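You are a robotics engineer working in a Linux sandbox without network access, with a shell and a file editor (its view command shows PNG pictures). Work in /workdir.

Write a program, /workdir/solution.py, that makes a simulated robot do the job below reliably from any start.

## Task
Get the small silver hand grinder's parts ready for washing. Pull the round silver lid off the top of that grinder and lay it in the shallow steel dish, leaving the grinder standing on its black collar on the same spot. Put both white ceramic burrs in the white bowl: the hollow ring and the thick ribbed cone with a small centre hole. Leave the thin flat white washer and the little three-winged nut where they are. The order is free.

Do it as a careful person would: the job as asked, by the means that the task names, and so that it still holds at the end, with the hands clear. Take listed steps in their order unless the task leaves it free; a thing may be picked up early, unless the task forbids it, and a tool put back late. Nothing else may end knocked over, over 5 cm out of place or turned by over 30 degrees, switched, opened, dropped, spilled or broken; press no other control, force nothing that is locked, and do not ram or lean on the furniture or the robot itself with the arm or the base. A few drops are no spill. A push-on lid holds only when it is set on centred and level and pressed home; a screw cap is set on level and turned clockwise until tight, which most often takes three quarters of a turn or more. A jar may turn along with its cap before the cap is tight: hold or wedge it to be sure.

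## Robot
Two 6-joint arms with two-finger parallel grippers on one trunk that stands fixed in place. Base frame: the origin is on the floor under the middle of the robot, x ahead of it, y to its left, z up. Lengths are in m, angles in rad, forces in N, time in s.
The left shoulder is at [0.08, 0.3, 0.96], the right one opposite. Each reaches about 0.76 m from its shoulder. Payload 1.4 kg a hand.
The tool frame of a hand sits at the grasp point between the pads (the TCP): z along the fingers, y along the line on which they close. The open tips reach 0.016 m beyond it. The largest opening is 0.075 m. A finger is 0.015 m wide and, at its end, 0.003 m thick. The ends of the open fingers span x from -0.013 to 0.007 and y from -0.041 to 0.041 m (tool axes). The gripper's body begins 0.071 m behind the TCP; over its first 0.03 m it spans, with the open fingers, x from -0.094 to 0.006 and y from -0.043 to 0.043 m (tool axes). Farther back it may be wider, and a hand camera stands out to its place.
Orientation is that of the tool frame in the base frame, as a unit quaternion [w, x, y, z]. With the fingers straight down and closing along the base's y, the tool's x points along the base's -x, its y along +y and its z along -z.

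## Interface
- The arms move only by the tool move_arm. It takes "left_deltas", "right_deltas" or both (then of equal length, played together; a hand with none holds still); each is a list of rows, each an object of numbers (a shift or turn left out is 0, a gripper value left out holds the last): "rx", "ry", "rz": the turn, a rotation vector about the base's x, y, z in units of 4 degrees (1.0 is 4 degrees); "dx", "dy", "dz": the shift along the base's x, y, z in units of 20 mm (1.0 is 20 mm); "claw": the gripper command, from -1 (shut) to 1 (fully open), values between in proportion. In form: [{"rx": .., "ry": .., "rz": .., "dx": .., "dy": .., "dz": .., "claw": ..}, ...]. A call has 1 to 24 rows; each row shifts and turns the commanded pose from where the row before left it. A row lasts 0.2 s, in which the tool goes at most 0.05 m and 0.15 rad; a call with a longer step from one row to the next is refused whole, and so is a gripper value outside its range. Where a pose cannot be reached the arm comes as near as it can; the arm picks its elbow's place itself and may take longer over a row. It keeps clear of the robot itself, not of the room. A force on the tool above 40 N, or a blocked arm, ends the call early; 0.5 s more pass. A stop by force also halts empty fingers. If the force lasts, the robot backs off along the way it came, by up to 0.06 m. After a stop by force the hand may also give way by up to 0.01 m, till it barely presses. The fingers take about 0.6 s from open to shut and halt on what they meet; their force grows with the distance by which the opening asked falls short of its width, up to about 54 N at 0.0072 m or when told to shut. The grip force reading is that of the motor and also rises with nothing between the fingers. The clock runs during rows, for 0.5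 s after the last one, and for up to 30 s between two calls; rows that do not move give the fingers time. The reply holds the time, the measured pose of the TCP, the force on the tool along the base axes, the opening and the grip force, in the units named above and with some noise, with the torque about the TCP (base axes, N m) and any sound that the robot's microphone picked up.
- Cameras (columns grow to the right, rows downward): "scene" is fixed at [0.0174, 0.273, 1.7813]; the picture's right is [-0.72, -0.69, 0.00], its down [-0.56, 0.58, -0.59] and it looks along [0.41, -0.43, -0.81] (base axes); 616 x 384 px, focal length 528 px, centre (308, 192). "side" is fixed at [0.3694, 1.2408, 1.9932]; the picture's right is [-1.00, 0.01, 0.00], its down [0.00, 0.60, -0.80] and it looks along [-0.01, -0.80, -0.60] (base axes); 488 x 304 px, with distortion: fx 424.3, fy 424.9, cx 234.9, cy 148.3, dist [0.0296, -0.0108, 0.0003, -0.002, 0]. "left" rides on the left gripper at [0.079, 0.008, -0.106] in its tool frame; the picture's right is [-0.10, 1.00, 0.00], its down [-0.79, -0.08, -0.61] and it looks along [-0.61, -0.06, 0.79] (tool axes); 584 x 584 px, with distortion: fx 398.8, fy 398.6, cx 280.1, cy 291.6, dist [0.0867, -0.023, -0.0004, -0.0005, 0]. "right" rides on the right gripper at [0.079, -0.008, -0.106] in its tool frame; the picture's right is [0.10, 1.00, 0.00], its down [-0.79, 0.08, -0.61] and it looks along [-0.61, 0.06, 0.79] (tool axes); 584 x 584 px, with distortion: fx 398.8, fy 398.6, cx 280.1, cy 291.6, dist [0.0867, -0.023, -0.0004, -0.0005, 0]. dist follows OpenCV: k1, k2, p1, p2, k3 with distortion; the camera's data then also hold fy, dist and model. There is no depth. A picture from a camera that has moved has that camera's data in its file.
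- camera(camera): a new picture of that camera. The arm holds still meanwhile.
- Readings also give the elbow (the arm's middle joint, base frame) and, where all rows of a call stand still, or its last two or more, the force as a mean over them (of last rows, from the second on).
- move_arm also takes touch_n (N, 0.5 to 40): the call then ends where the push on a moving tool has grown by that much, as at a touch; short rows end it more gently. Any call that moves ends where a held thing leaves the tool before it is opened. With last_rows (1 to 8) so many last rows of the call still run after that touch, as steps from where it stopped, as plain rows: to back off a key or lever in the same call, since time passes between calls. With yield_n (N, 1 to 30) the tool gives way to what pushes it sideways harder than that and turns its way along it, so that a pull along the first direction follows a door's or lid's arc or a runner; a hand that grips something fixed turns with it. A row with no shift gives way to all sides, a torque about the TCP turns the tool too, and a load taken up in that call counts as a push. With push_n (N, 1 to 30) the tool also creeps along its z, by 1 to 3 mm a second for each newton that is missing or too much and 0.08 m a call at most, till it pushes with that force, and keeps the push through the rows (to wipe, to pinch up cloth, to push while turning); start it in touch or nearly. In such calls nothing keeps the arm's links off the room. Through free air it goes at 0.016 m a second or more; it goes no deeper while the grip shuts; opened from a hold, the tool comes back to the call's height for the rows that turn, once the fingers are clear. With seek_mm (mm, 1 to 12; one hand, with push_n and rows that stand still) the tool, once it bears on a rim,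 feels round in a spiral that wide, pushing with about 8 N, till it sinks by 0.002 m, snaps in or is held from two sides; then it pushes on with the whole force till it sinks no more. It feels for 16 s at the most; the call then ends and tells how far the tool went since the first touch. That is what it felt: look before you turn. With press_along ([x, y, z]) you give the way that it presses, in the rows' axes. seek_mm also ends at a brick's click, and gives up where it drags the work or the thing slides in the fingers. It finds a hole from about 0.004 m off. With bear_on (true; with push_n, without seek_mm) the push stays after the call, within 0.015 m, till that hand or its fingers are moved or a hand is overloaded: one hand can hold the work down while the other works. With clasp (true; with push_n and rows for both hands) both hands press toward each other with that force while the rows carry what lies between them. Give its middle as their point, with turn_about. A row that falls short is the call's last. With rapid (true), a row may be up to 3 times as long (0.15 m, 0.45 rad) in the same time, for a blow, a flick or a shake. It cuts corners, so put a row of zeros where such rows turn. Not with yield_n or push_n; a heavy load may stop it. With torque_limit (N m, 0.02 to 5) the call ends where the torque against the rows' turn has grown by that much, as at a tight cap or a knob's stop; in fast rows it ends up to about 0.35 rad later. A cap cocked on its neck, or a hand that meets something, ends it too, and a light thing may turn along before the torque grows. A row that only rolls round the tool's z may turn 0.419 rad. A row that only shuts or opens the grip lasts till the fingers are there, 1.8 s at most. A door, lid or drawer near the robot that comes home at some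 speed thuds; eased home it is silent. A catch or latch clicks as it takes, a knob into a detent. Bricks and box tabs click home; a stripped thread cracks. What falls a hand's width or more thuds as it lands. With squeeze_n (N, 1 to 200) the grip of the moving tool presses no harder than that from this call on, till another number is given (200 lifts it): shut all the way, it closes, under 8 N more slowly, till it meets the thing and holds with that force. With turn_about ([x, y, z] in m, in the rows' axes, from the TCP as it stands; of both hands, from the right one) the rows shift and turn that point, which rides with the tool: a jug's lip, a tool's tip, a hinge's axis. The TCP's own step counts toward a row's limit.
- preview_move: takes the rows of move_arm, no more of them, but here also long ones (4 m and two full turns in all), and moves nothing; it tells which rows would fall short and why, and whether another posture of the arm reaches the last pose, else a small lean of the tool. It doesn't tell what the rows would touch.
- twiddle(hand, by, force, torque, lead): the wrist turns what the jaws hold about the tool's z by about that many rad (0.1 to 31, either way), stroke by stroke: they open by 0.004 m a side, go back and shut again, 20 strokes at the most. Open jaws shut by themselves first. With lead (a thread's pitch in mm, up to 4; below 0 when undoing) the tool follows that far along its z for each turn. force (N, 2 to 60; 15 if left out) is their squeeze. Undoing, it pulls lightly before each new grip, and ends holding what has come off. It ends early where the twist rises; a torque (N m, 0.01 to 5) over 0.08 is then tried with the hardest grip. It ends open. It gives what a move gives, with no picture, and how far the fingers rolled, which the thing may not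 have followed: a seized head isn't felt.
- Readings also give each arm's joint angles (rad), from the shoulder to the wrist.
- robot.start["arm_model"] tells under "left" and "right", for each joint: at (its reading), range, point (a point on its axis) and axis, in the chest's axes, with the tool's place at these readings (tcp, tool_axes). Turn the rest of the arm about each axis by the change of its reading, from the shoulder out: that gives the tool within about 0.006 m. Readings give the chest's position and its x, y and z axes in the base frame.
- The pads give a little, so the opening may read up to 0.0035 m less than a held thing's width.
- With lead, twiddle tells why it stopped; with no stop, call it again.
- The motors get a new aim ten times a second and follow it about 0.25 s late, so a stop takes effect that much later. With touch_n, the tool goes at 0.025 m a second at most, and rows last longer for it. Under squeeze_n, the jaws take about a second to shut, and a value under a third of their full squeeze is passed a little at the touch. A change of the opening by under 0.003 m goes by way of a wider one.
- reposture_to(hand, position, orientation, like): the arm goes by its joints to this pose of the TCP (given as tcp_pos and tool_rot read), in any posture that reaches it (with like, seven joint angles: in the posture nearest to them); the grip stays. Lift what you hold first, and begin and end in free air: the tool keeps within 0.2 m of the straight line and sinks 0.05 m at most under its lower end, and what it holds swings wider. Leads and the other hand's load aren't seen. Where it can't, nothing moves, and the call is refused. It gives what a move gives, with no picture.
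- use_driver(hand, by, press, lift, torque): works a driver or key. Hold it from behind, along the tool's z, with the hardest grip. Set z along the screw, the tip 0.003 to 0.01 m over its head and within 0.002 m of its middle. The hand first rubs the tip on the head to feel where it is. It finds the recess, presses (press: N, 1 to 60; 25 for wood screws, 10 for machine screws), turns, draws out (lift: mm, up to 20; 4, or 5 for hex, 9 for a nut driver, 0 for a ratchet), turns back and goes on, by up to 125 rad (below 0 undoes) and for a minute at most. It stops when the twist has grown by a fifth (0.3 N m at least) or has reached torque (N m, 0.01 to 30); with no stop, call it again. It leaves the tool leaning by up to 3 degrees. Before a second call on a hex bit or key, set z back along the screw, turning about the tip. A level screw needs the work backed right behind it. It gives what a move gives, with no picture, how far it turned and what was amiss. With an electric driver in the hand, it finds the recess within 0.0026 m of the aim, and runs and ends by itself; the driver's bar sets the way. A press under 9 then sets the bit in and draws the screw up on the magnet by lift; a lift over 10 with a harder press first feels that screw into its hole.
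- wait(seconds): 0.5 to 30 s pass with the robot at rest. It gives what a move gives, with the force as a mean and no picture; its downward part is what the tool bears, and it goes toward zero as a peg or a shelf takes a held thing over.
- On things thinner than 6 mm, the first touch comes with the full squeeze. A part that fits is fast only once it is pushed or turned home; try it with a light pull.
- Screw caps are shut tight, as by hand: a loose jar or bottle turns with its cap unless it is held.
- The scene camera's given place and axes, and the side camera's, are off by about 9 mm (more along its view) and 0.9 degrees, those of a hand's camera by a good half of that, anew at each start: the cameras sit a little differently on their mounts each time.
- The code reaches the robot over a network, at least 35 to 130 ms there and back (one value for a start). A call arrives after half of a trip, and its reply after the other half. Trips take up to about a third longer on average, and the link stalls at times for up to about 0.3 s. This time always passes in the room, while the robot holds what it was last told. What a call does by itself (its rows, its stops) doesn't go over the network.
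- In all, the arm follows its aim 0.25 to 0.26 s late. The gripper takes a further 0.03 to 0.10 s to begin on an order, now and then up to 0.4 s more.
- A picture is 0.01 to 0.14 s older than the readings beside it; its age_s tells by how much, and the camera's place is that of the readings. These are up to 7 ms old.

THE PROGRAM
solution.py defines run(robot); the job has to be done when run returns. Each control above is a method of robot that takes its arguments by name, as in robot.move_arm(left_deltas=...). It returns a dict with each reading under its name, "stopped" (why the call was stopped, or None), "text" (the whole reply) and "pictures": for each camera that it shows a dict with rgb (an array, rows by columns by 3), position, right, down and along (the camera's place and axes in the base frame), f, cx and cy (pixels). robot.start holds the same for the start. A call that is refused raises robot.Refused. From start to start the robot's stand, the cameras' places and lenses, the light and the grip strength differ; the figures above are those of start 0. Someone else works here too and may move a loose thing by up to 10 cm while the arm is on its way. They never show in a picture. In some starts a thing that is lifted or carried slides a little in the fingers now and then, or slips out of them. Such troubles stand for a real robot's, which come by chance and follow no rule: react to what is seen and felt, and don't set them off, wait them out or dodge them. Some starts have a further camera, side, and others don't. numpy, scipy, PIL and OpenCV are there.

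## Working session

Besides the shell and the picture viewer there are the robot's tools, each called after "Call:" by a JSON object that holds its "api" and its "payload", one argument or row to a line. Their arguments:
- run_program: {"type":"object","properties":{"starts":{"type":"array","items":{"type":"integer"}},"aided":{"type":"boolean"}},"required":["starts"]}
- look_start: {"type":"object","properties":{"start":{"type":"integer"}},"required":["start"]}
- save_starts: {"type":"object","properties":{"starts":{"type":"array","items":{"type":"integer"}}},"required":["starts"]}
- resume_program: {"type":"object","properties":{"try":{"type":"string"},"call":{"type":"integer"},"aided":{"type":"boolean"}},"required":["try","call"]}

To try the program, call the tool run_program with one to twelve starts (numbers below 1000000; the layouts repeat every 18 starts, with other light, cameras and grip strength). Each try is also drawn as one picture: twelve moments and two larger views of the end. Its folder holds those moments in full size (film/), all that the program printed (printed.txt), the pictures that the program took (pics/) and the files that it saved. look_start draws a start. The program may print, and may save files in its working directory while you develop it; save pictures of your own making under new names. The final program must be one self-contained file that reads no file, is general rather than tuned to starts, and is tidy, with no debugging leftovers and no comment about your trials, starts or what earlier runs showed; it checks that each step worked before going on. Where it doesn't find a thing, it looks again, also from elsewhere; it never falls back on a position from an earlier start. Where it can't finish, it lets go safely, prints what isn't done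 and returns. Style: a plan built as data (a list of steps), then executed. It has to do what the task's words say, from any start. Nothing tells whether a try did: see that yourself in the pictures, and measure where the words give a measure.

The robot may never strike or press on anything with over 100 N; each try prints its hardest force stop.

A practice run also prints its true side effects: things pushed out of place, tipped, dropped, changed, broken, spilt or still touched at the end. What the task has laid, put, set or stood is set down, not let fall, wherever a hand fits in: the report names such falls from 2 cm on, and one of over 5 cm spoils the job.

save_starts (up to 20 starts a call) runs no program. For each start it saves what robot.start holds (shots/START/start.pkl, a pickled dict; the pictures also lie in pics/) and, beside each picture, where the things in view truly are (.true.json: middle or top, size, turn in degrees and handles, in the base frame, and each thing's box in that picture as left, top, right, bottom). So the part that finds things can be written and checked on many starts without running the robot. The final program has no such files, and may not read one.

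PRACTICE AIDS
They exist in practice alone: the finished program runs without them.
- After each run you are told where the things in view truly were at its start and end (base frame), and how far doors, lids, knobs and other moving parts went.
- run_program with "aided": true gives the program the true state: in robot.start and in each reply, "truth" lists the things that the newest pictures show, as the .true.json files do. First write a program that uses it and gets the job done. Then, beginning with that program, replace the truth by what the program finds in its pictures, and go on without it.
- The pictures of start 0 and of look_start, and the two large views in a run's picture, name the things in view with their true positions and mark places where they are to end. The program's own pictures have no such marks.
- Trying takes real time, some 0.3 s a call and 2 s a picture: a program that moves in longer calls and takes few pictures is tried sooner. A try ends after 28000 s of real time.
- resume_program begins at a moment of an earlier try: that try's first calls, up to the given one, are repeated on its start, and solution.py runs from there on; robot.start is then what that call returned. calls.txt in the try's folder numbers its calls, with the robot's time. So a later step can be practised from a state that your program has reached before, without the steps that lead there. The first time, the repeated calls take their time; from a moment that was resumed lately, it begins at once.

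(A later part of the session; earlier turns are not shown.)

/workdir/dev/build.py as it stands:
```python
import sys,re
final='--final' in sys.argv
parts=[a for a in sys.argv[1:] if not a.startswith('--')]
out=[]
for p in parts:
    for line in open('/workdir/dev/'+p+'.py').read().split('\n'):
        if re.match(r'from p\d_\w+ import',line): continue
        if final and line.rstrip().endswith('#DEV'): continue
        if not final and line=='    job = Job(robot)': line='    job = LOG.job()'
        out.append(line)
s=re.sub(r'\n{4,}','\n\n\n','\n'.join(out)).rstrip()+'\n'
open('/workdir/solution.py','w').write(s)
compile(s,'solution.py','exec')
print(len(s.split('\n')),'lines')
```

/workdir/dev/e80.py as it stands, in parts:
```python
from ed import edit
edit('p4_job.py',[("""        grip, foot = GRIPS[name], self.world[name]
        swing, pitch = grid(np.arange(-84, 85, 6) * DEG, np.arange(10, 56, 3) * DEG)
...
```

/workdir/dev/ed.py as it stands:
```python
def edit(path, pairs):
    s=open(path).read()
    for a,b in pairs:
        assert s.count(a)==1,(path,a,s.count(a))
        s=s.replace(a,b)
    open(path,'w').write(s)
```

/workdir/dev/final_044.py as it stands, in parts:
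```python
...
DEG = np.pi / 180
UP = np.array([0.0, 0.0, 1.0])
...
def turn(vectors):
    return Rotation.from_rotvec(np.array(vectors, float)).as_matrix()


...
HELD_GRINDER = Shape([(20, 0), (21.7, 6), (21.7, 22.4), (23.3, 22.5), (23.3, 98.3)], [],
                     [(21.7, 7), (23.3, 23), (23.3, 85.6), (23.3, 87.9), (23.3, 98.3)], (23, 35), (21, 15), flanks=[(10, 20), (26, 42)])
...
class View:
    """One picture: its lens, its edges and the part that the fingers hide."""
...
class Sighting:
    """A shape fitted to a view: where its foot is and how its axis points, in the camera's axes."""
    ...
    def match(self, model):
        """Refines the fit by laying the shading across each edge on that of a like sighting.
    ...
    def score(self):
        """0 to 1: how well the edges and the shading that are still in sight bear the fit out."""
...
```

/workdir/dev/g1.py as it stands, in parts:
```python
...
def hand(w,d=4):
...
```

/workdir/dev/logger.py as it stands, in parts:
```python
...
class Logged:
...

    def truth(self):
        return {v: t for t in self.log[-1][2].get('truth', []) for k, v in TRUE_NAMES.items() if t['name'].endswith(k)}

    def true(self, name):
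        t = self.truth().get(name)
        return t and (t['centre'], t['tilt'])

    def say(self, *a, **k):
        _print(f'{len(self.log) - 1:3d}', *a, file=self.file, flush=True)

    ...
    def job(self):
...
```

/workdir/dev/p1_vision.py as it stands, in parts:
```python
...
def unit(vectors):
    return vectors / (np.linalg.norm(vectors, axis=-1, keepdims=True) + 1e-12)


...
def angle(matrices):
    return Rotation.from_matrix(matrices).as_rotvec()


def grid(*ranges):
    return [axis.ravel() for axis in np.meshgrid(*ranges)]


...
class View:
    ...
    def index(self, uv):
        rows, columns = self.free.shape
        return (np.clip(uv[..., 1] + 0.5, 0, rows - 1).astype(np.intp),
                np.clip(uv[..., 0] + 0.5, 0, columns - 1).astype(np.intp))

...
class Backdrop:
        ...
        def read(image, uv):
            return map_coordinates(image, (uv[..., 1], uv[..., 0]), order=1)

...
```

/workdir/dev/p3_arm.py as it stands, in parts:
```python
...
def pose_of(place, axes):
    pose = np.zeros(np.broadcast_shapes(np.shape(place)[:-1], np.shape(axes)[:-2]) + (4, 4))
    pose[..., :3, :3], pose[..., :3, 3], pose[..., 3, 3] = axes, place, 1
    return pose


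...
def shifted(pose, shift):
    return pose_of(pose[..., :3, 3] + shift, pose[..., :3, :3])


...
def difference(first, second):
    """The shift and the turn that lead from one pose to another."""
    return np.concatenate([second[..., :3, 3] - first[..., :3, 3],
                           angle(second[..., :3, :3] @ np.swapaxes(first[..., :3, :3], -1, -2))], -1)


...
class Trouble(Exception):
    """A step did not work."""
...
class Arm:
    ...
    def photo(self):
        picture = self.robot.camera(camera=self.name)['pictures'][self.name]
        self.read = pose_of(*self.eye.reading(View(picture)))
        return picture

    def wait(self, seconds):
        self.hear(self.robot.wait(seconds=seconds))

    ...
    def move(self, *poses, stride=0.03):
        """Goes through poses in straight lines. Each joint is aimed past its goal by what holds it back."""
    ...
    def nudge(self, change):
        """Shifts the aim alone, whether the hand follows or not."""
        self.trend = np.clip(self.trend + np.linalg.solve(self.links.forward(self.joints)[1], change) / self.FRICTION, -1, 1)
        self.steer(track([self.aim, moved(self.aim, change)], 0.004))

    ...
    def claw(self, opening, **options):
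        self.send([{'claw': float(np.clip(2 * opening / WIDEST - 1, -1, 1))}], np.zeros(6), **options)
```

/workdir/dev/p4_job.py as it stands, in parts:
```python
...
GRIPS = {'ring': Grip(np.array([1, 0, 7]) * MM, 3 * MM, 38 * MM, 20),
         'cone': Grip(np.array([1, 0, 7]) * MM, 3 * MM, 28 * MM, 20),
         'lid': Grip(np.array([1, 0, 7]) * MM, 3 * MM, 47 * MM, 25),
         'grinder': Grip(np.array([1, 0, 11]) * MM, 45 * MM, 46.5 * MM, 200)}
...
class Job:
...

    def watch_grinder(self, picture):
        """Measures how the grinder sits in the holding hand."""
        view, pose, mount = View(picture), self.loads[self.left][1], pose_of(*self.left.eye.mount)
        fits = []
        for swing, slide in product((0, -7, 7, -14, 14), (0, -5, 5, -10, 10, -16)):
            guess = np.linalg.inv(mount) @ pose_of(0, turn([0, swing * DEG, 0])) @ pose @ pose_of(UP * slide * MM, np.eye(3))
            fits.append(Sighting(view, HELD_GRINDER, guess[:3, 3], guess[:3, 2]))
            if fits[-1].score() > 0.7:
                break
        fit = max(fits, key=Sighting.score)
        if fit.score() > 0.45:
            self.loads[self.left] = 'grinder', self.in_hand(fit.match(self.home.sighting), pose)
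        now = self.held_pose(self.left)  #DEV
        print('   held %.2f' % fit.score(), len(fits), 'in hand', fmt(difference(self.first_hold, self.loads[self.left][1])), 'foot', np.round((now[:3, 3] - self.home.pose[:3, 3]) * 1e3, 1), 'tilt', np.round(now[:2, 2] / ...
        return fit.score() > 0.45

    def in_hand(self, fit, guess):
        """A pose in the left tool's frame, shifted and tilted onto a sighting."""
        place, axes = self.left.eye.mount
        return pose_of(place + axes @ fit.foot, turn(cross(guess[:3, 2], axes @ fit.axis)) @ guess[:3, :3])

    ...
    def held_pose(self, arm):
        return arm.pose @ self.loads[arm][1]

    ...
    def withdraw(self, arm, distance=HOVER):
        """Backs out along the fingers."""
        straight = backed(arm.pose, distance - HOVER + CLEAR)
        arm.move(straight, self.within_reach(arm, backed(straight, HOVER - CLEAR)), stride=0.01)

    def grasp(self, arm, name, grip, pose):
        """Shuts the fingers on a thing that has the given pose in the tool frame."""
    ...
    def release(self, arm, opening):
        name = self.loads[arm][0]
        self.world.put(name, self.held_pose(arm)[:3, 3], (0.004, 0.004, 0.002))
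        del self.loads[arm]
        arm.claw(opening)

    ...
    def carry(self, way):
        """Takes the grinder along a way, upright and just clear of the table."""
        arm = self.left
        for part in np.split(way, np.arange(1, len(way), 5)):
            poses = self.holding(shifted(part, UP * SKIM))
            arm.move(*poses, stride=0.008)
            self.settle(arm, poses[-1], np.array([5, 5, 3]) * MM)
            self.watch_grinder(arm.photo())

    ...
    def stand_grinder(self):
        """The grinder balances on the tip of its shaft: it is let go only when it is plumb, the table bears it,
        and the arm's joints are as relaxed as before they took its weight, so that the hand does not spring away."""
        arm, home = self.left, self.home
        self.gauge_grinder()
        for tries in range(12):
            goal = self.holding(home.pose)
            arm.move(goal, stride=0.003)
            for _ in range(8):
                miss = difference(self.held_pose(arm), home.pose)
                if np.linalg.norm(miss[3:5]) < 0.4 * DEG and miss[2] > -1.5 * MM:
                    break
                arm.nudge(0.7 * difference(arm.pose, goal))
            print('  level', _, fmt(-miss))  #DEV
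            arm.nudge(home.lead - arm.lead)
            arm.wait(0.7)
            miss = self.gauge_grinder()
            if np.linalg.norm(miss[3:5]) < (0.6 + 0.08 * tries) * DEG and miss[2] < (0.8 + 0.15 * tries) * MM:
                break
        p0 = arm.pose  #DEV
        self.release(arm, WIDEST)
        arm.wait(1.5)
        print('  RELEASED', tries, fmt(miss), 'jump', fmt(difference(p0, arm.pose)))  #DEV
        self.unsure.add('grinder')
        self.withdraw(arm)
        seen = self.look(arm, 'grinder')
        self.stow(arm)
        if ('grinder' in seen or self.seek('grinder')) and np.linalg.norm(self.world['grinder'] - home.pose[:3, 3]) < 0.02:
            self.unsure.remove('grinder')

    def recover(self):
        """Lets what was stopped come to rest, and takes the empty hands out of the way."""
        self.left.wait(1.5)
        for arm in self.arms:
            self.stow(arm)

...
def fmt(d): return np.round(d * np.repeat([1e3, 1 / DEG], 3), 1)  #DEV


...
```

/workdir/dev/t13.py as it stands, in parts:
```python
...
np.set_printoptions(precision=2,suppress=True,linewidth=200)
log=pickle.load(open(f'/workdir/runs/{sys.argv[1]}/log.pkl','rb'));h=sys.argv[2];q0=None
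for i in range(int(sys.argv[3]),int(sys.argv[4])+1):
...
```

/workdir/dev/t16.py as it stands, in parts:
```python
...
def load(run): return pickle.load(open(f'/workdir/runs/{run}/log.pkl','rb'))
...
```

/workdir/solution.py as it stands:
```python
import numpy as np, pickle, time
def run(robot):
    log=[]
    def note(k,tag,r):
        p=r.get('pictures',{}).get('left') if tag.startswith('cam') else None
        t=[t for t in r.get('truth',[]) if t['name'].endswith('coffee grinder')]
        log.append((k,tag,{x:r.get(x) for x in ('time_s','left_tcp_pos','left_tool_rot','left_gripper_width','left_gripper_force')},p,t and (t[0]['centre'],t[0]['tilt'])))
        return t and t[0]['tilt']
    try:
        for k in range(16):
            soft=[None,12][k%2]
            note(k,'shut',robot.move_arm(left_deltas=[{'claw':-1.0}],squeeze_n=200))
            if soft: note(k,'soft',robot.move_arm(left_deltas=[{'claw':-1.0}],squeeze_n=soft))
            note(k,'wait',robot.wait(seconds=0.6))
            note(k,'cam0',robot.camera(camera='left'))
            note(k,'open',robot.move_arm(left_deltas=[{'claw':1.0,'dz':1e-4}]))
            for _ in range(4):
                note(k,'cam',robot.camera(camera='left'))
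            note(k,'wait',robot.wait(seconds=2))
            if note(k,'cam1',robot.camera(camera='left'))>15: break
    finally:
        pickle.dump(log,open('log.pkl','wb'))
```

Call:
{"api": "resume_program", "payload": {
  "try": "044_start106",
  "call": 179,
  "aided": true
}}

```text
start 106: the program ran to its end; ended at 411 s after 168 calls; force stops 0; side effects: none; picture: runs/048_start106/film.png
truly, at the start (base frame, m): small coffee grinder middle [0.58, -0.07, 0.961], turned 90.0 degrees; small grinder cone burr middle [0.59, 0.05, 0.908], turned 90.0 degrees; white cupping bowl middle [0.48, 0.03, 0.929], turned 90.0 degrees; small grinder ring burr middle [0.55, 0.13, 0.907], turned 90.0 degrees; small grinder catch cup middle [0.465, -0.296, 0.926], turned 90.0 degrees; steel parts dish middle [0.51, -0.19, 0.912], turned 90.0 degrees; dark roast jar middle [0.45, -0.64, 0.947], turned 90.0 degrees; small grinder lid middle [0.58, -0.07, 1.0], turned 90.0 degrees; coffee press middle [0.49, 0.63, 0.986], turned 110.0 degrees; dark roast jar lid middle [0.45, -0.64, 0.996], turned 90.0 degrees; plunger middle [0.499, 0.605, 1.023], turned 110.0 degrees
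truly, at the end (base frame, m): small coffee grinder middle [0.579, -0.069, 0.961], turned 88.0 degrees; small grinder cone burr middle [0.481, 0.031, 0.915], turned 130.0 degrees; white cupping bowl middle [0.48, 0.03, 0.929], turned 90.0 degrees; small grinder ring burr middle [0.481, 0.031, 0.914], turned 78.0 degrees; small grinder shaft middle [0.579, -0.069, 0.945], turned to -0.2 degrees (shut 0.0, open 360.0); small grinder lid middle [0.513, -0.19, 0.913], turned -66.0 degrees; steel parts dish middle [0.51, -0.19, 0.912], turned 90.0 degrees; small grinder click washer middle [0.725, 0.008, 0.902], turned 105.0 degrees; small grinder adjustment nut middle [0.755, -0.012, 0.903], turned 130.0 degrees; small grinder catch cup middle [0.465, -0.296, 0.926], turned 90.0 degrees; small grinder crank knob middle [0.798, -0.169, 0.923], turned to -0.0 degrees (shut 0.0, open 360.0); small grinder crank handle middle [0.817, -0.121, 0.902], turned -112.0 degrees; glass succulent planter middle [0.95, -0.05, 0.942], turned 90.0 degrees
truly, parts that move: small grinder shaft turns from 0 (shut) to 360 (open) degrees: 0 at the start, -0.2 to 0 on the way, -0.2 at the end; small grinder crank knob turns from 0 (shut) to 360 (open) degrees: -0 at the start, -0 to -0 on the way, -0 at the end
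```

```bash
cd /workdir/dev; cp final_044.py ../solution.py; cat > t70.py <<'E'
import sys,pickle
from p4_job import *
log=pickle.load(open(f'/workdir/runs/{sys.argv[1]}/log.pkl','rb'))
pics=[e for e in log if e[3] is not None]
v=View(pics[0][3]); c=np.array(pics[0][4][0])-[0,0,0.061]
best=None
for dx,dy,t in product((-.008,0,.008),(-.008,0,.008),(-5,0,5)):
    f=Sighting(v,HELD_GRINDER,(c-v.place)@v.axes+[dx,dy,0],turn([t*DEG,0,0])@(UP@v.axes))
    if best is None or f.score()>best.score(): best=f
print('first',best.score())
from itertools import groupby
for k,es in groupby(log,lambda e:e[0]):
    es=list(es); row=[]; fits=[]
    for e in es:
        if e[3] is None: continue
        v=View(e[3]); f=Sighting(v,HELD_GRINDER,best.foot,best.axis); fits.append((e,v,f))
    ref=fits[-1][2]
    for e,v,f in fits[:-1]:
        f.match(ref); d=(v.axes@f.axis-fits[-1][1].axes@ref.axis)[:2]/DEG
        row.append('%5.2f %5.2f'%tuple(d))
    w=[e for e in es if e[1]=='wait']
    print('%2d'%k,'F%5.1f w%.4f'%(w[0][2]['left_gripper_force'],w[0][2]['left_gripper_width']),'|'.join(row),'jump',np.round(1e3*np.subtract(w[-1][2]['left_tcp_pos'],w[0][2]['left_tcp_pos']),1),es[-1][4][1], 'T',[round(b[2]['time_s']-a[2]['time_s'],1) for a,b in zip([e for e in es if e[3] is None],[e for e in es if e[3] is None][1:])] if k<2 else '')
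E
python3 t70.py 048_start106
```

```text
first 0.27336637108458833
 0 F 57.3 w0.0461  0.27  0.48|-0.16 -0.10|-0.02  0.06|-0.13  0.06|-0.25  0.12 jump [0.4 0.3 0.1] 0 T [1.1, 1.1, 2.9]
 1 F 13.8 w0.0465  0.09  0.42|-0.02 -0.02|-0.13 -0.00|-0.09 -0.00|-0.21  0.02 jump [ 0.  -0.1  0.1] 0 T [0.8, 1.2, 1.0, 2.9]
 2 F 57.0 w0.0461 -0.09  0.41|-0.00  0.05|-0.05  0.02| 0.00 -0.01|-0.06  0.02 jump [-0.1 -0.1  0.2] 0 T 
 3 F 13.7 w0.0465 -0.17  0.44|-0.18 -0.04| 0.01  0.16|-0.03 -0.19| 0.09 -0.04 jump [ 0.2  0.3 -0.1] 0 T 
 4 F 56.9 w0.0461 -0.06  0.40|-0.27 -0.01|-0.19  0.01|-0.28  0.05|-0.26  0.08 jump [-0.1 -0.2  0. ] 0 T 
 5 F 14.0 w0.0465  0.09  0.33|-0.10  0.09| 0.25  0.36|-0.14 -0.23| 0.08  0.17 jump [0.  0.1 0.1] 0 T 
 6 F 57.3 w0.0461  0.09  0.34| 0.09  0.00|-0.01  0.01|-0.07 -0.02|-0.06  0.01 jump [-0.1 -0.1  0. ] 0 T 
 7 F 13.6 w0.0465  0.16  0.34|-0.11  0.01|-0.22  0.05|-0.04 -0.00|-0.12  0.04 jump [-0.2 -0.3 -0.1] 0 T 
 8 F 56.9 w0.0461 -0.13  0.47| 0.09  0.01|-0.02 -0.01| 0.06  0.00| 0.02  0.02 jump [0.2 0.1 0.1] 0 T 
 9 F 13.6 w0.0465  0.14  0.21| 0.05 -0.20| 0.07  0.39| 0.14 -0.20| 0.18  0.13 jump [ 0.1  0.  -0.1] 0 T 
10 F 56.8 w0.0461  0.03  0.43|-0.09  0.01|-0.07  0.02|-0.05  0.02| 0.02 -0.04 jump [ 0.   0.  -0.1] 0 T 
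11 F 13.2 w0.0465  0.23  0.36| 0.05  0.05| 0.10  0.01|-0.14 -0.01|-0.20  0.06 jump [ 0.  -0.1 -0.1] 0 T 
12 F 56.3 w0.0461 -0.00  0.24|-0.07  0.07|-0.05 -0.04|-0.04 -0.02|-0.15  0.01 jump [-0.1 -0.2 -0.1] 0 T 
13 F 14.0 w0.0466  0.18  0.58| 0.17 -0.04|-0.36 -0.10|-0.10 -0.04|-0.15 -0.22 jump [ 0.   0.  -0.3] 0 T 
14 F 56.6 w0.0461  0.41  0.34|-0.06 -0.04| 0.09 -0.01|-0.04  0.02| 0.03 -0.00 jump [ 0.   0.  -0.1] 0 T 
15 F 13.9 w0.0466  0.02  0.39| 0.04 -0.11| 0.03 -0.02|-0.04  0.01|-0.24  0.02 jump [ 0.   0.  -0.1] 0 T 
```

```bash
cd /workdir/dev; python3 - <<'E'
import cv2,numpy as np,pickle
a=cv2.imread('/workdir/runs/044_start106/pics/208_left.png')
def pics(run): return [r['pictures']['left']['rgb'][...,::-1] for t,r in pickle.load(open(f'/workdir/runs/{run}/log.pkl','rb')) if t=='cam']
b=pics('045_start106'); c=pics('046_start106')
ims=[np.clip(4*cv2.absdiff(cv2.GaussianBlur(a,(0,0),1),cv2.GaussianBlur(np.ascontiguousarray(b[0]),(0,0),1)).astype(int),0,255).astype(np.uint8),b[-1],c[-1]]
cv2.imwrite('z.png',np.hstack([i[::-1,::-1] for i in ims]))
E
sed -n '/^def comb/,/^class /p' p1_vision.py | head -40; sed -n '/^class Backdrop/,/^class [A-Z]/p' p1_vision.py p2_world.py | head -50
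```

```text
def comb(view, shape, foot, axis, span):
    """The best fit of a shape with fine edges that lies no more than a span from a guess."""
    steps = np.arange(-span, span + MM, 1.5 * MM)
    feet = foot + np.stack(grid(1.5 * steps[::2], steps, steps), 1) @ [*shape.frame(foot, axis)[2:], axis]
    scores = np.concatenate([shape.rough_merit(view, part, axis, 2) for part in np.array_split(feet, len(feet) // 1000 + 1)])
    fits = []
    for _ in range(8):
        best = feet[scores.argmax()]
        fits.append(Sighting(view, shape, best, axis))
        scores[np.linalg.norm(feet - best, axis=1) < 3.5 * MM] = 0
    return max(fits, key=Sighting.score)


class Backdrop:
class Backdrop:
    """The table and the room in a view, by which the camera's true move since then can be told."""

    def __init__(self, view, foot, up):
        self.view = view
        usable = cv2.erode(view.free, np.ones((21, 21)))
        rows, columns = 3 * np.argwhere(usable[::3, ::3]).T
        rays = np.c_[(np.c_[columns, rows] - view.centre) / view.focal, np.ones(len(rows))]
        nearness = rays @ up / (foot @ up)
        self.points = (rays / np.maximum(nearness, 0.5)[:, None])[view.wood[rows, columns] | (nearness < 0)]

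    def locate(self, view, guess):
        """The camera's shift and turn, in the axes that it had."""
        def read(image, uv):
            return map_coordinates(image, (uv[..., 1], uv[..., 0]), order=1)

        def misses(x):
            return (read(now, view.pixels((points - x[..., None, :3]) @ turn(x[..., 3:]))) - wanted) / 0.015

        x, uv = guess, self.view.pixels(self.points)
        for blur in (7, 4, 2, 1.2):
            then, now = (cv2.GaussianBlur(image, (0, 0), blur) - cv2.GaussianBlur(image, (0, 0), 3 * blur)
                         for image in (np.log(self.view.light + 10), np.log(view.light + 10)))
            grain = read(np.hypot(*np.gradient(then)), uv)
            points, wanted = self.points[grain > np.median(grain)], read(then, uv[grain > np.median(grain)])
            x = robust_fit(misses, x, guess, np.repeat([0.0005, 0.1 * DEG], 3), 5)[0]
        return x if np.all(np.abs(x - guess) < np.repeat([0.008, 2 * DEG], 3)) else guess
from p1_vision import *  #DEV


# One finger in the tool frame, with y counted outward from its pad: the corners of its hull and the edges that show.
FINGER = np.array([(7, 0, 16), (-7, 0, 12), (-45, 0, -32), (-60, 0, -64), (7, 0, -64),
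                   (7, 3, 16), (7, 8, -14), (7, 22, -47), (7, 26, -64)]) * MM
FINGER_EDGES = (((5.2, 0.6, 15.4), (-7, -0.1, 10.8), 4), ((-7, -0.1, 10.8), (-41.4, 1.9, -27.2), 14),
                ((6.9, 2.5, 16), (7.2, 7.6, -14), 8), ((7.2, 7.6, -14), (7.3, 21.3, -46.7), 10))
WIDEST = 0.075
GRIPPER = np.array([(x, y, z) for x in (-94, 7) for y in (-45, 45) for z in (-66, -90)]) * MM


def both_fingers(points, opening):
    return [(points + [0, opening / 2, 0]) * [1, side, 1] for side in (1, -1)]


class Eye:
```

View /workdir/dev/z.png

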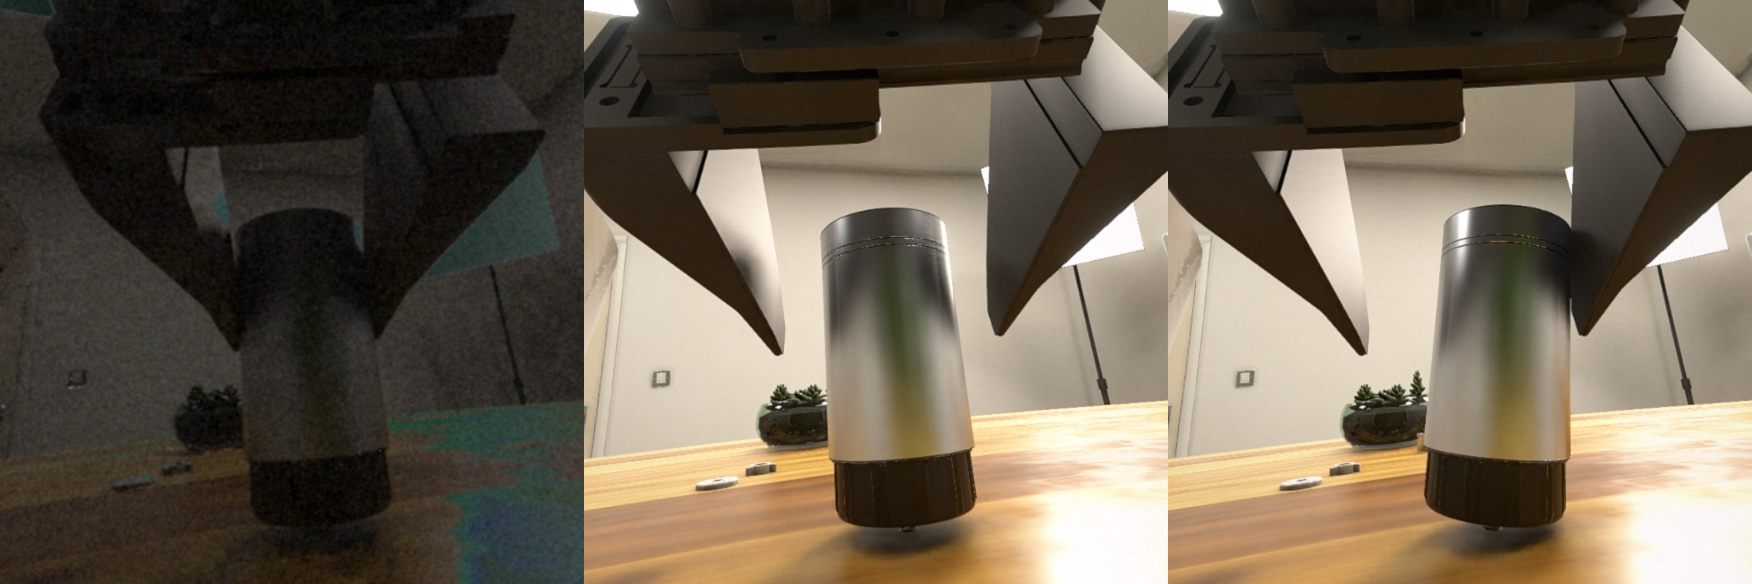

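```bash
cd /workdir/dev; cat > exp_many.py <<'E'
import numpy as np, time
SOFT=None
def run(robot):
    def tilt(r):
        t=[t for t in r.get('truth',[]) if t['name'].endswith('coffee grinder')]
        return (t[0]['tilt'],t[0]['centre']) if t else (-1,None)
    rng=np.random.default_rng(1); out=[]; t0=time.time()
    for k in range(200):
        robot.move_arm(left_deltas=[{'claw':-1.0}],squeeze_n=200)
        if SOFT: robot.move_arm(left_deltas=[{'claw':-1.0}],squeeze_n=SOFT)
        a=tilt(robot.wait(seconds=rng.uniform(0.5,0.9)))
        b=tilt(robot.move_arm(left_deltas=[{'claw':1.0}]))
        out.append('%d%d'%(a[0],b[0]))
        if b[0]>0:
            c=tilt(robot.wait(seconds=1.5)); print(k,a,b,c)
            if c[0]>15: break
    print(len(out),' '.join(out))
E
cp exp_many.py ../solution.py
```

```text
(no output)
```

Call:
{"api": "resume_program", "payload": {
  "try": "044_start106",
  "call": 179,
  "aided": true
}}

```text
start 106: the program ran to its end; ended at 535 s after 183 calls; force stops 0; side effects: grinder tipped; grinder was pushed out of place; picture: runs/049_start106/film.png
truly, at the start (base frame, m): small coffee grinder middle [0.58, -0.07, 0.961], turned 90.0 degrees; small grinder cone burr middle [0.59, 0.05, 0.908], turned 90.0 degrees; white cupping bowl middle [0.48, 0.03, 0.929], turned 90.0 degrees; small grinder ring burr middle [0.55, 0.13, 0.907], turned 90.0 degrees; small grinder catch cup middle [0.465, -0.296, 0.926], turned 90.0 degrees; steel parts dish middle [0.51, -0.19, 0.912], turned 90.0 degrees; dark roast jar middle [0.45, -0.64, 0.947], turned 90.0 degrees; small grinder lid middle [0.58, -0.07, 1.0], turned 90.0 degrees; coffee press middle [0.49, 0.63, 0.986], turned 110.0 degrees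; dark roast jar lid middle [0.45, -0.64, 0.996], turned 90.0 degrees; plunger middle [0.499, 0.605, 1.023], turned 110.0 degrees
truly, at the end (base frame, m): small coffee grinder middle [0.651, -0.115, 0.934], turned 62.0 degrees; small grinder cone burr middle [0.481, 0.031, 0.915], turned 130.0 degrees; white cupping bowl middle [0.48, 0.03, 0.929], turned 90.0 degrees; small grinder ring burr middle [0.481, 0.031, 0.914], turned 78.0 degrees; small grinder shaft middle [0.638, -0.107, 0.931], turned to -8.1 degrees (shut 0.0, open 360.0); small grinder lid middle [0.513, -0.19, 0.913], turned -66.0 degrees; steel parts dish middle [0.51, -0.19, 0.912], turned 90.0 degrees; small grinder click washer middle [0.725, 0.008, 0.902], turned 105.0 degrees; small grinder adjustment nut middle [0.755, -0.012, 0.903], turned 130.0 degrees; small grinder catch cup middle [0.465, -0.296, 0.926], turned 90.0 degrees; small grinder crank knob middle [0.798, -0.169, 0.923], turned to -0.0 degrees (shut 0.0, open 360.0); small grinder crank handle middle [0.817, -0.121, 0.902], turned -112.0 degrees; glass succulent planter middle [0.95, -0.05, 0.942], turned 90.0 degrees
truly, parts that move: small grinder shaft turns from 0 (shut) to 360 (open) degrees: 0 at the start, -8.1 to 0.6 on the way, -8.1 at the end; small grinder crank knob turns from 0 (shut) to 360 (open) degrees: -0 at the start, -0 to -0 on the way, -0 at the end
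1 (0, [0.579, -0.069, 0.961]) (1, [0.579, -0.07, 0.961]) (0, [0.579, -0.07, 0.961])
19 (0, [0.58, -0.069, 0.961]) (4, [0.578, -0.073, 0.961]) (9, [0.577, -0.078, 0.96])
22 (1, [0.58, -0.069, 0.961]) (1, [0.58, -0.07, 0.961]) (0, [0.58, -0.07, 0.961])
31 (1, [0.58, -0.069, 0.961]) (1, [0.58, -0.071, 0.961]) (0, [0.58, -0.07, 0.961])
32 (1, [0.58, -0.069, 0.961]) (1, [0.58, -0.071, 0.961]) (0, [0.58, -0.07, 0.961])
36 (1, [0.58, -0.069, 0.961]) (1, [0.58, -0.069, 0.961]) (0, [0.58, -0.07, 0.961])
37 (1, [0.58, -0.069, 0.961]) (1, [0.58, -0.069, 0.961]) (0, [0.58, -0.07, 0.961])
46 (1, [0.579, -0.069, 0.961]) (1, [0.579, -0.071, 0.961]) (0, [0.579, -0.07, 0.961])
57 (1, [0.579, -0.069, 0.961]) (9, [0.58, -0.08, 0.96]) (73, [0.648, -0.113, 0.936])
58 10 01 00 00 00 00 00 00 00 00 00 00 00 00 00 00 00 00 00 04 10 10 11 10 10 10 10 10 10 10 00 11 11 10 10 10 11 11 10 10 10 10 10 10 10 10 11 10 10 10 10 10 10 10 10 10 10 19
```

```bash
cd /workdir/dev; sed 's/^SOFT=None/SOFT=12/; s/range(200)/range(160)/' exp_many.py > ../solution.py
```

```text
(no output)
```

Call:
{"api": "resume_program", "payload": {
  "try": "044_start106",
  "call": 179,
  "aided": true
}}

```text
start 106: the program ran to its end; ended at 438 s after 111 calls; force stops 0; side effects: grinder tipped; grinder was pushed out of place; picture: runs/050_start106/film.png
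truly, at the start (base frame, m): small coffee grinder middle [0.58, -0.07, 0.961], turned 90.0 degrees; small grinder cone burr middle [0.59, 0.05, 0.908], turned 90.0 degrees; white cupping bowl middle [0.48, 0.03, 0.929], turned 90.0 degrees; small grinder ring burr middle [0.55, 0.13, 0.907], turned 90.0 degrees; small grinder catch cup middle [0.465, -0.296, 0.926], turned 90.0 degrees; steel parts dish middle [0.51, -0.19, 0.912], turned 90.0 degrees; dark roast jar middle [0.45, -0.64, 0.947], turned 90.0 degrees; small grinder lid middle [0.58, -0.07, 1.0], turned 90.0 degrees; coffee press middle [0.49, 0.63, 0.986], turned 110.0 degrees; dark roast jar lid middle [0.45, -0.64, 0.996], turned 90.0 degrees; plunger middle [0.499, 0.605, 1.023], turned 110.0 degrees
truly, at the end (base frame, m): small coffee grinder middle [0.679, -0.053, 0.924], turned 103.0 degrees; small grinder cone burr middle [0.481, 0.031, 0.915], turned 130.0 degrees; white cupping bowl middle [0.48, 0.03, 0.929], turned 90.0 degrees; small grinder ring burr middle [0.481, 0.031, 0.914], turned 78.0 degrees; small grinder shaft middle [0.664, -0.057, 0.924], turned to -1.0 degrees (shut 0.0, open 360.0); small grinder lid middle [0.513, -0.19, 0.913], turned -66.0 degrees; steel parts dish middle [0.51, -0.19, 0.912], turned 90.0 degrees; small grinder click washer middle [0.725, 0.008, 0.902], turned 105.0 degrees; small grinder adjustment nut middle [0.755, -0.012, 0.903], turned 130.0 degrees; small grinder catch cup middle [0.465, -0.296, 0.926], turned 90.0 degrees; small grinder crank knob middle [0.798, -0.169, 0.923], turned to -0.0 degrees (shut 0.0, open 360.0); small grinder crank handle middle [0.817, -0.121, 0.902], turned -112.0 degrees; glass succulent planter middle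 [0.95, -0.05, 0.942], turned 90.0 degrees
truly, parts that move: small grinder shaft turns from 0 (shut) to 360 (open) degrees: 0 at the start, -1 to 0 on the way, -1 at the end; small grinder crank knob turns from 0 (shut) to 360 (open) degrees: -0 at the start, -0 to -0 on the way, -0 at the end
1 (0, [0.58, -0.069, 0.961]) (1, [0.579, -0.07, 0.961]) (0, [0.579, -0.069, 0.961])
12 (0, [0.579, -0.069, 0.961]) (9, [0.576, -0.078, 0.96]) (9, [0.576, -0.078, 0.96])
15 (0, [0.579, -0.069, 0.961]) (1, [0.579, -0.07, 0.961]) (0, [0.579, -0.07, 0.961])
20 (0, [0.579, -0.069, 0.961]) (1, [0.579, -0.07, 0.961]) (0, [0.579, -0.069, 0.961])
22 (1, [0.579, -0.069, 0.961]) (1, [0.579, -0.069, 0.961]) (0, [0.579, -0.07, 0.961])
24 (1, [0.579, -0.069, 0.961]) (9, [0.578, -0.079, 0.96]) (9, [0.578, -0.079, 0.96])
25 (2, [0.581, -0.069, 0.961]) (32, [0.611, -0.06, 0.957]) (90, [0.679, -0.053, 0.924])
26 10 01 00 00 00 00 00 00 00 00 00 00 09 10 00 01 00 00 00 00 01 10 11 10 19 232
```

```bash
cd /workdir/dev; cat > exp_cage.py <<'E'
import numpy as np
def run(robot):
    def tilt(r):
        t=[t for t in r.get('truth',[]) if t['name'].endswith('coffee grinder')]
        return (t[0]['tilt'],t[0]['centre']) if t else (-1,None)
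    rng=np.random.default_rng(1); out=[]; ws=[]
    for k in range(150):
        robot.move_arm(left_deltas=[{'claw':-1.0}],squeeze_n=200)
        r=robot.wait(seconds=rng.uniform(0.5,0.9)); a=tilt(r)
        r=robot.move_arm(left_deltas=[{'claw':2*(r['left_gripper_width']+0.004)/0.075-1}]); m=tilt(r); ws.append(r['left_gripper_width'])
        b=tilt(robot.move_arm(left_deltas=[{'claw':1.0}]))
        out.append('%d%d%d'%(a[0],m[0],b[0]))
        if b[0]>0:
            c=tilt(robot.wait(seconds=1.5)); print(k,a,m,b,c)
            if c[0]>15: break
    print(len(out),' '.join(out),min(ws),max(ws))
E
cp exp_cage.py ../solution.py
```

```text
(no output)
```

Call:
{"api": "resume_program", "payload": {
  "try": "044_start106",
  "call": 179,
  "aided": true
}}

```text
start 106: the program ran to its end; ended at 1058 s after 602 calls; force stops 0; side effects: none; picture: runs/051_start106/film.png
truly, at the start (base frame, m): small coffee grinder middle [0.58, -0.07, 0.961], turned 90.0 degrees; small grinder cone burr middle [0.59, 0.05, 0.908], turned 90.0 degrees; white cupping bowl middle [0.48, 0.03, 0.929], turned 90.0 degrees; small grinder ring burr middle [0.55, 0.13, 0.907], turned 90.0 degrees; small grinder catch cup middle [0.465, -0.296, 0.926], turned 90.0 degrees; steel parts dish middle [0.51, -0.19, 0.912], turned 90.0 degrees; dark roast jar middle [0.45, -0.64, 0.947], turned 90.0 degrees; small grinder lid middle [0.58, -0.07, 1.0], turned 90.0 degrees; coffee press middle [0.49, 0.63, 0.986], turned 110.0 degrees; dark roast jar lid middle [0.45, -0.64, 0.996], turned 90.0 degrees; plunger middle [0.499, 0.605, 1.023], turned 110.0 degrees
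truly, at the end (base frame, m): small coffee grinder middle [0.58, -0.068, 0.961], turned 88.0 degrees; small grinder cone burr middle [0.481, 0.031, 0.915], turned 130.0 degrees; white cupping bowl middle [0.48, 0.03, 0.929], turned 90.0 degrees; small grinder ring burr middle [0.481, 0.031, 0.914], turned 78.0 degrees; small grinder shaft middle [0.58, -0.068, 0.945], turned to -0.5 degrees (shut 0.0, open 360.0); small grinder lid middle [0.513, -0.19, 0.913], turned -66.0 degrees; steel parts dish middle [0.51, -0.19, 0.912], turned 90.0 degrees; small grinder click washer middle [0.725, 0.008, 0.902], turned 105.0 degrees; small grinder adjustment nut middle [0.755, -0.012, 0.903], turned 130.0 degrees; small grinder catch cup middle [0.465, -0.296, 0.926], turned 90.0 degrees; small grinder crank knob middle [0.798, -0.169, 0.923], turned to -0.0 degrees (shut 0.0, open 360.0); small grinder crank handle middle [0.817, -0.121, 0.902], turned -112.0 degrees; glass succulent planter middle [0.95, -0.05, 0.942], turned 90.0 degrees
truly, parts that move: small grinder shaft turns from 0 (shut) to 360 (open) degrees: 0 at the start, -1.3 to 0 on the way, -0.5 at the end; small grinder crank knob turns from 0 (shut) to 360 (open) degrees: -0 at the start, -0 to -0 on the way, -0 at the end
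25 (1, [0.579, -0.068, 0.961]) (0, [0.579, -0.069, 0.961]) (8, [0.576, -0.077, 0.96]) (8, [0.576, -0.077, 0.96])
31 (1, [0.579, -0.069, 0.961]) (1, [0.579, -0.07, 0.961]) (1, [0.579, -0.07, 0.961]) (0, [0.579, -0.069, 0.961])
150 100 000 000 000 000 000 010 000 010 000 000 000 000 000 000 000 000 100 100 100 100 100 100 000 100 108 100 100 100 100 100 111 100 000 000 000 000 000 000 000 000 000 000 000 000 000 010 000 000 000 010 000 000 000 000 000 000 000 000 000 000 000 000 000 000 000 000 000 000 000 000 000 000 000 000 000 000 000 000 000 000 000 000 020 000 000 000 000 000 000 000 000 000 000 000 000 000 000 000 000 000 000 000 000 000 000 000 000 000 010 000 000 000 000 000 000 000 000 000 000 000 000 000 000 000 000 000 000 000 000 000 000 010 000 000 000 000 000 000 020 000 000 000 000 000 000 000 000 000 010 0.0501 0.0503
```

```bash
cp /workdir/dev/final_044.py /workdir/solution.py
```

```text
(no output)
```

```bash
cd /workdir/dev; cp p4_job.py old34_p4.py; cat > e81.py <<'E'
from ed import edit
s=open('p4_job.py').read()
a=s.index("    def watch_grinder(self, picture):"); b=s.index("    def in_hand(self, fit, guess):")
edit('p4_job.py',[(s[a:b],'''    def fit_grinder(self, picture, guesses):
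        """The grinder's pose in the left tool's frame, from the guess that a picture bears out. None if it bears out none."""
        view, fits = View(picture), []
        for guess in np.linalg.inv(pose_of(*self.left.eye.mount)) @ guesses:
            fits.append(Sighting(view, HELD_GRINDER, guess[:3, 3], guess[:3, 2]))
            if fits[-1].score() > 0.7:
                break
        fit = max(fits, key=Sighting.score)
        print('   fit %.2f' % fit.score(), len(fits))  #DEV
        return self.in_hand(fit.match(self.home.sighting), guesses[0]) if fit.score() > 0.45 else None

    def watch_grinder(self, picture):
        """Measures how the grinder sits in the holding hand."""
        slide, swing = grid(np.array([0, -5, 5, -10, 10, -16]) * MM, np.array([0, -7, 7, -14, 14]) * DEG)
        guesses = pose_of(0, turn(np.outer(swing, [0, 1, 0]))) @ self.loads[self.left][1] @ pose_of(np.outer(slide, UP), np.eye(3))
        pose = self.fit_grinder(picture, guesses)
        if pose is not None:
            self.loads[self.left] = 'grinder', pose
        now = self.held_pose(self.left)  #DEV
        print('   held in hand', fmt(difference(self.first_hold, self.loads[self.left][1])), 'foot', np.round((now[:3, 3] - self.home.pose[:3, 3]) * 1e3, 1), 'tilt', np.round(now[:2, 2] / DEG, 2), LOG.true('grinder'))  #DEV

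'''),
('''        p0 = arm.pose  #DEV
        self.release(arm, WIDEST)
        arm.wait(1.5)
        print('  RELEASED', tries, fmt(miss), 'jump', fmt(difference(p0, arm.pose)))  #DEV
        self.unsure.add('grinder')
        self.withdraw(arm)
''','''        p0 = arm.pose  #DEV
        upright = self.loads[arm][1]
        self.let_go()
        print('  RELEASED', tries, fmt(miss), 'jump', fmt(difference(p0, arm.pose)))  #DEV
        self.catch(upright)
        self.withdraw(arm)
'''),
('''    def recover(self):
''','''    def let_go(self):
        """Parting fingers may take the grinder aside with them, so they first open by too little for it to tip over."""
        arm = self.left
        self.unsure.add('grinder')
        self.release(arm, arm.opening + 4 * MM)
        arm.wait(1)
        LOG.lean(self)  #DEV
        arm.claw(WIDEST)
        arm.wait(1.5)

    def catch(self, upright):
        """Grips the grinder again if it has come to lean and is still between the fingers."""
        leans = pose_of(0, turn(np.stack(grid([0, 9, -9], [0, -7, -16], 0), 1) * DEG))
        pose = self.fit_grinder(self.left.photo(), upright @ leans)
        aside, ahead, _ = np.zeros(3) if pose is None else angle(upright[:3, :3].T @ pose[:3, :3])
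        print('  LEAN', round(aside / DEG, 1), round(ahead / DEG, 1), pose is not None, LOG.true('grinder'))  #DEV
        if np.hypot(aside, ahead) > 3.5 * DEG and ahead < 3 * DEG:
            self.grasp(self.left, 'grinder', GRIPS['grinder'], upright @ pose_of(0, turn([0, ahead, 0])))
            raise Trouble('the grinder did not stay upright')

    def recover(self):
'''),
('''            arm = self.left
            self.unsure.add('grinder')
            arm.move(shifted(arm.pose, UP * (self.home.pose[2, 3] - self.held_pose(arm)[2, 3])), stride=0.003)
            self.release(arm, WIDEST)
''','''            arm = self.left
            arm.move(shifted(arm.pose, UP * (self.home.pose[2, 3] - self.held_pose(arm)[2, 3])), stride=0.003)
            self.let_go()
''')])
edit('logger.py',[("    def truth(self):","""    def lean(self, job):
        for d in self.drops:
            if d[0] == 'lean':
                self.drops.remove(d)
                arm = job.left
                p0, aim0 = arm.pose, arm.aim
                way = p0[:3, 1] * (-1 if d[2] < 0.7 else 1)
                for _ in range(14):
                    if (arm.pose[:3, 3] - p0[:3, 3]) @ way > 0.0055: break
                    arm.nudge(np.r_[way * 0.002 - 0.0004 * unit(p0[:3, 2] * [1, 1, 0]), 0, 0, 0])
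                arm.claw(WIDEST)
                arm.nudge(difference(arm.aim, aim0))
                self.say('DROPPED lean', fmt(difference(p0, arm.pose)), self.true('grinder'))
                break

    def truth(self):""")])
E
python3 e81.py; python3 build.py p1_vision p2_world p3_arm p4_job logger; echo "lean 1-1 r" > drop.txt; python3 - <<'E'
from p4_job import *
print(np.stack(grid([0, 9, -9], [0, -7, -16], 0), 1).tolist())
print(np.stack(grid([0,-5,5],[0,-7,7]),1).tolist())
E
```

```text
1731 lines
[[0, 0, 0], [9, 0, 0], [-9, 0, 0], [0, -7, 0], [9, -7, 0], [-9, -7, 0], [0, -16, 0], [9, -16, 0], [-9, -16, 0]]
[[0, 0], [-5, 0], [5, 0], [0, -7], [-5, -7], [5, -7], [0, 7], [-5, 7], [5, 7]]
```

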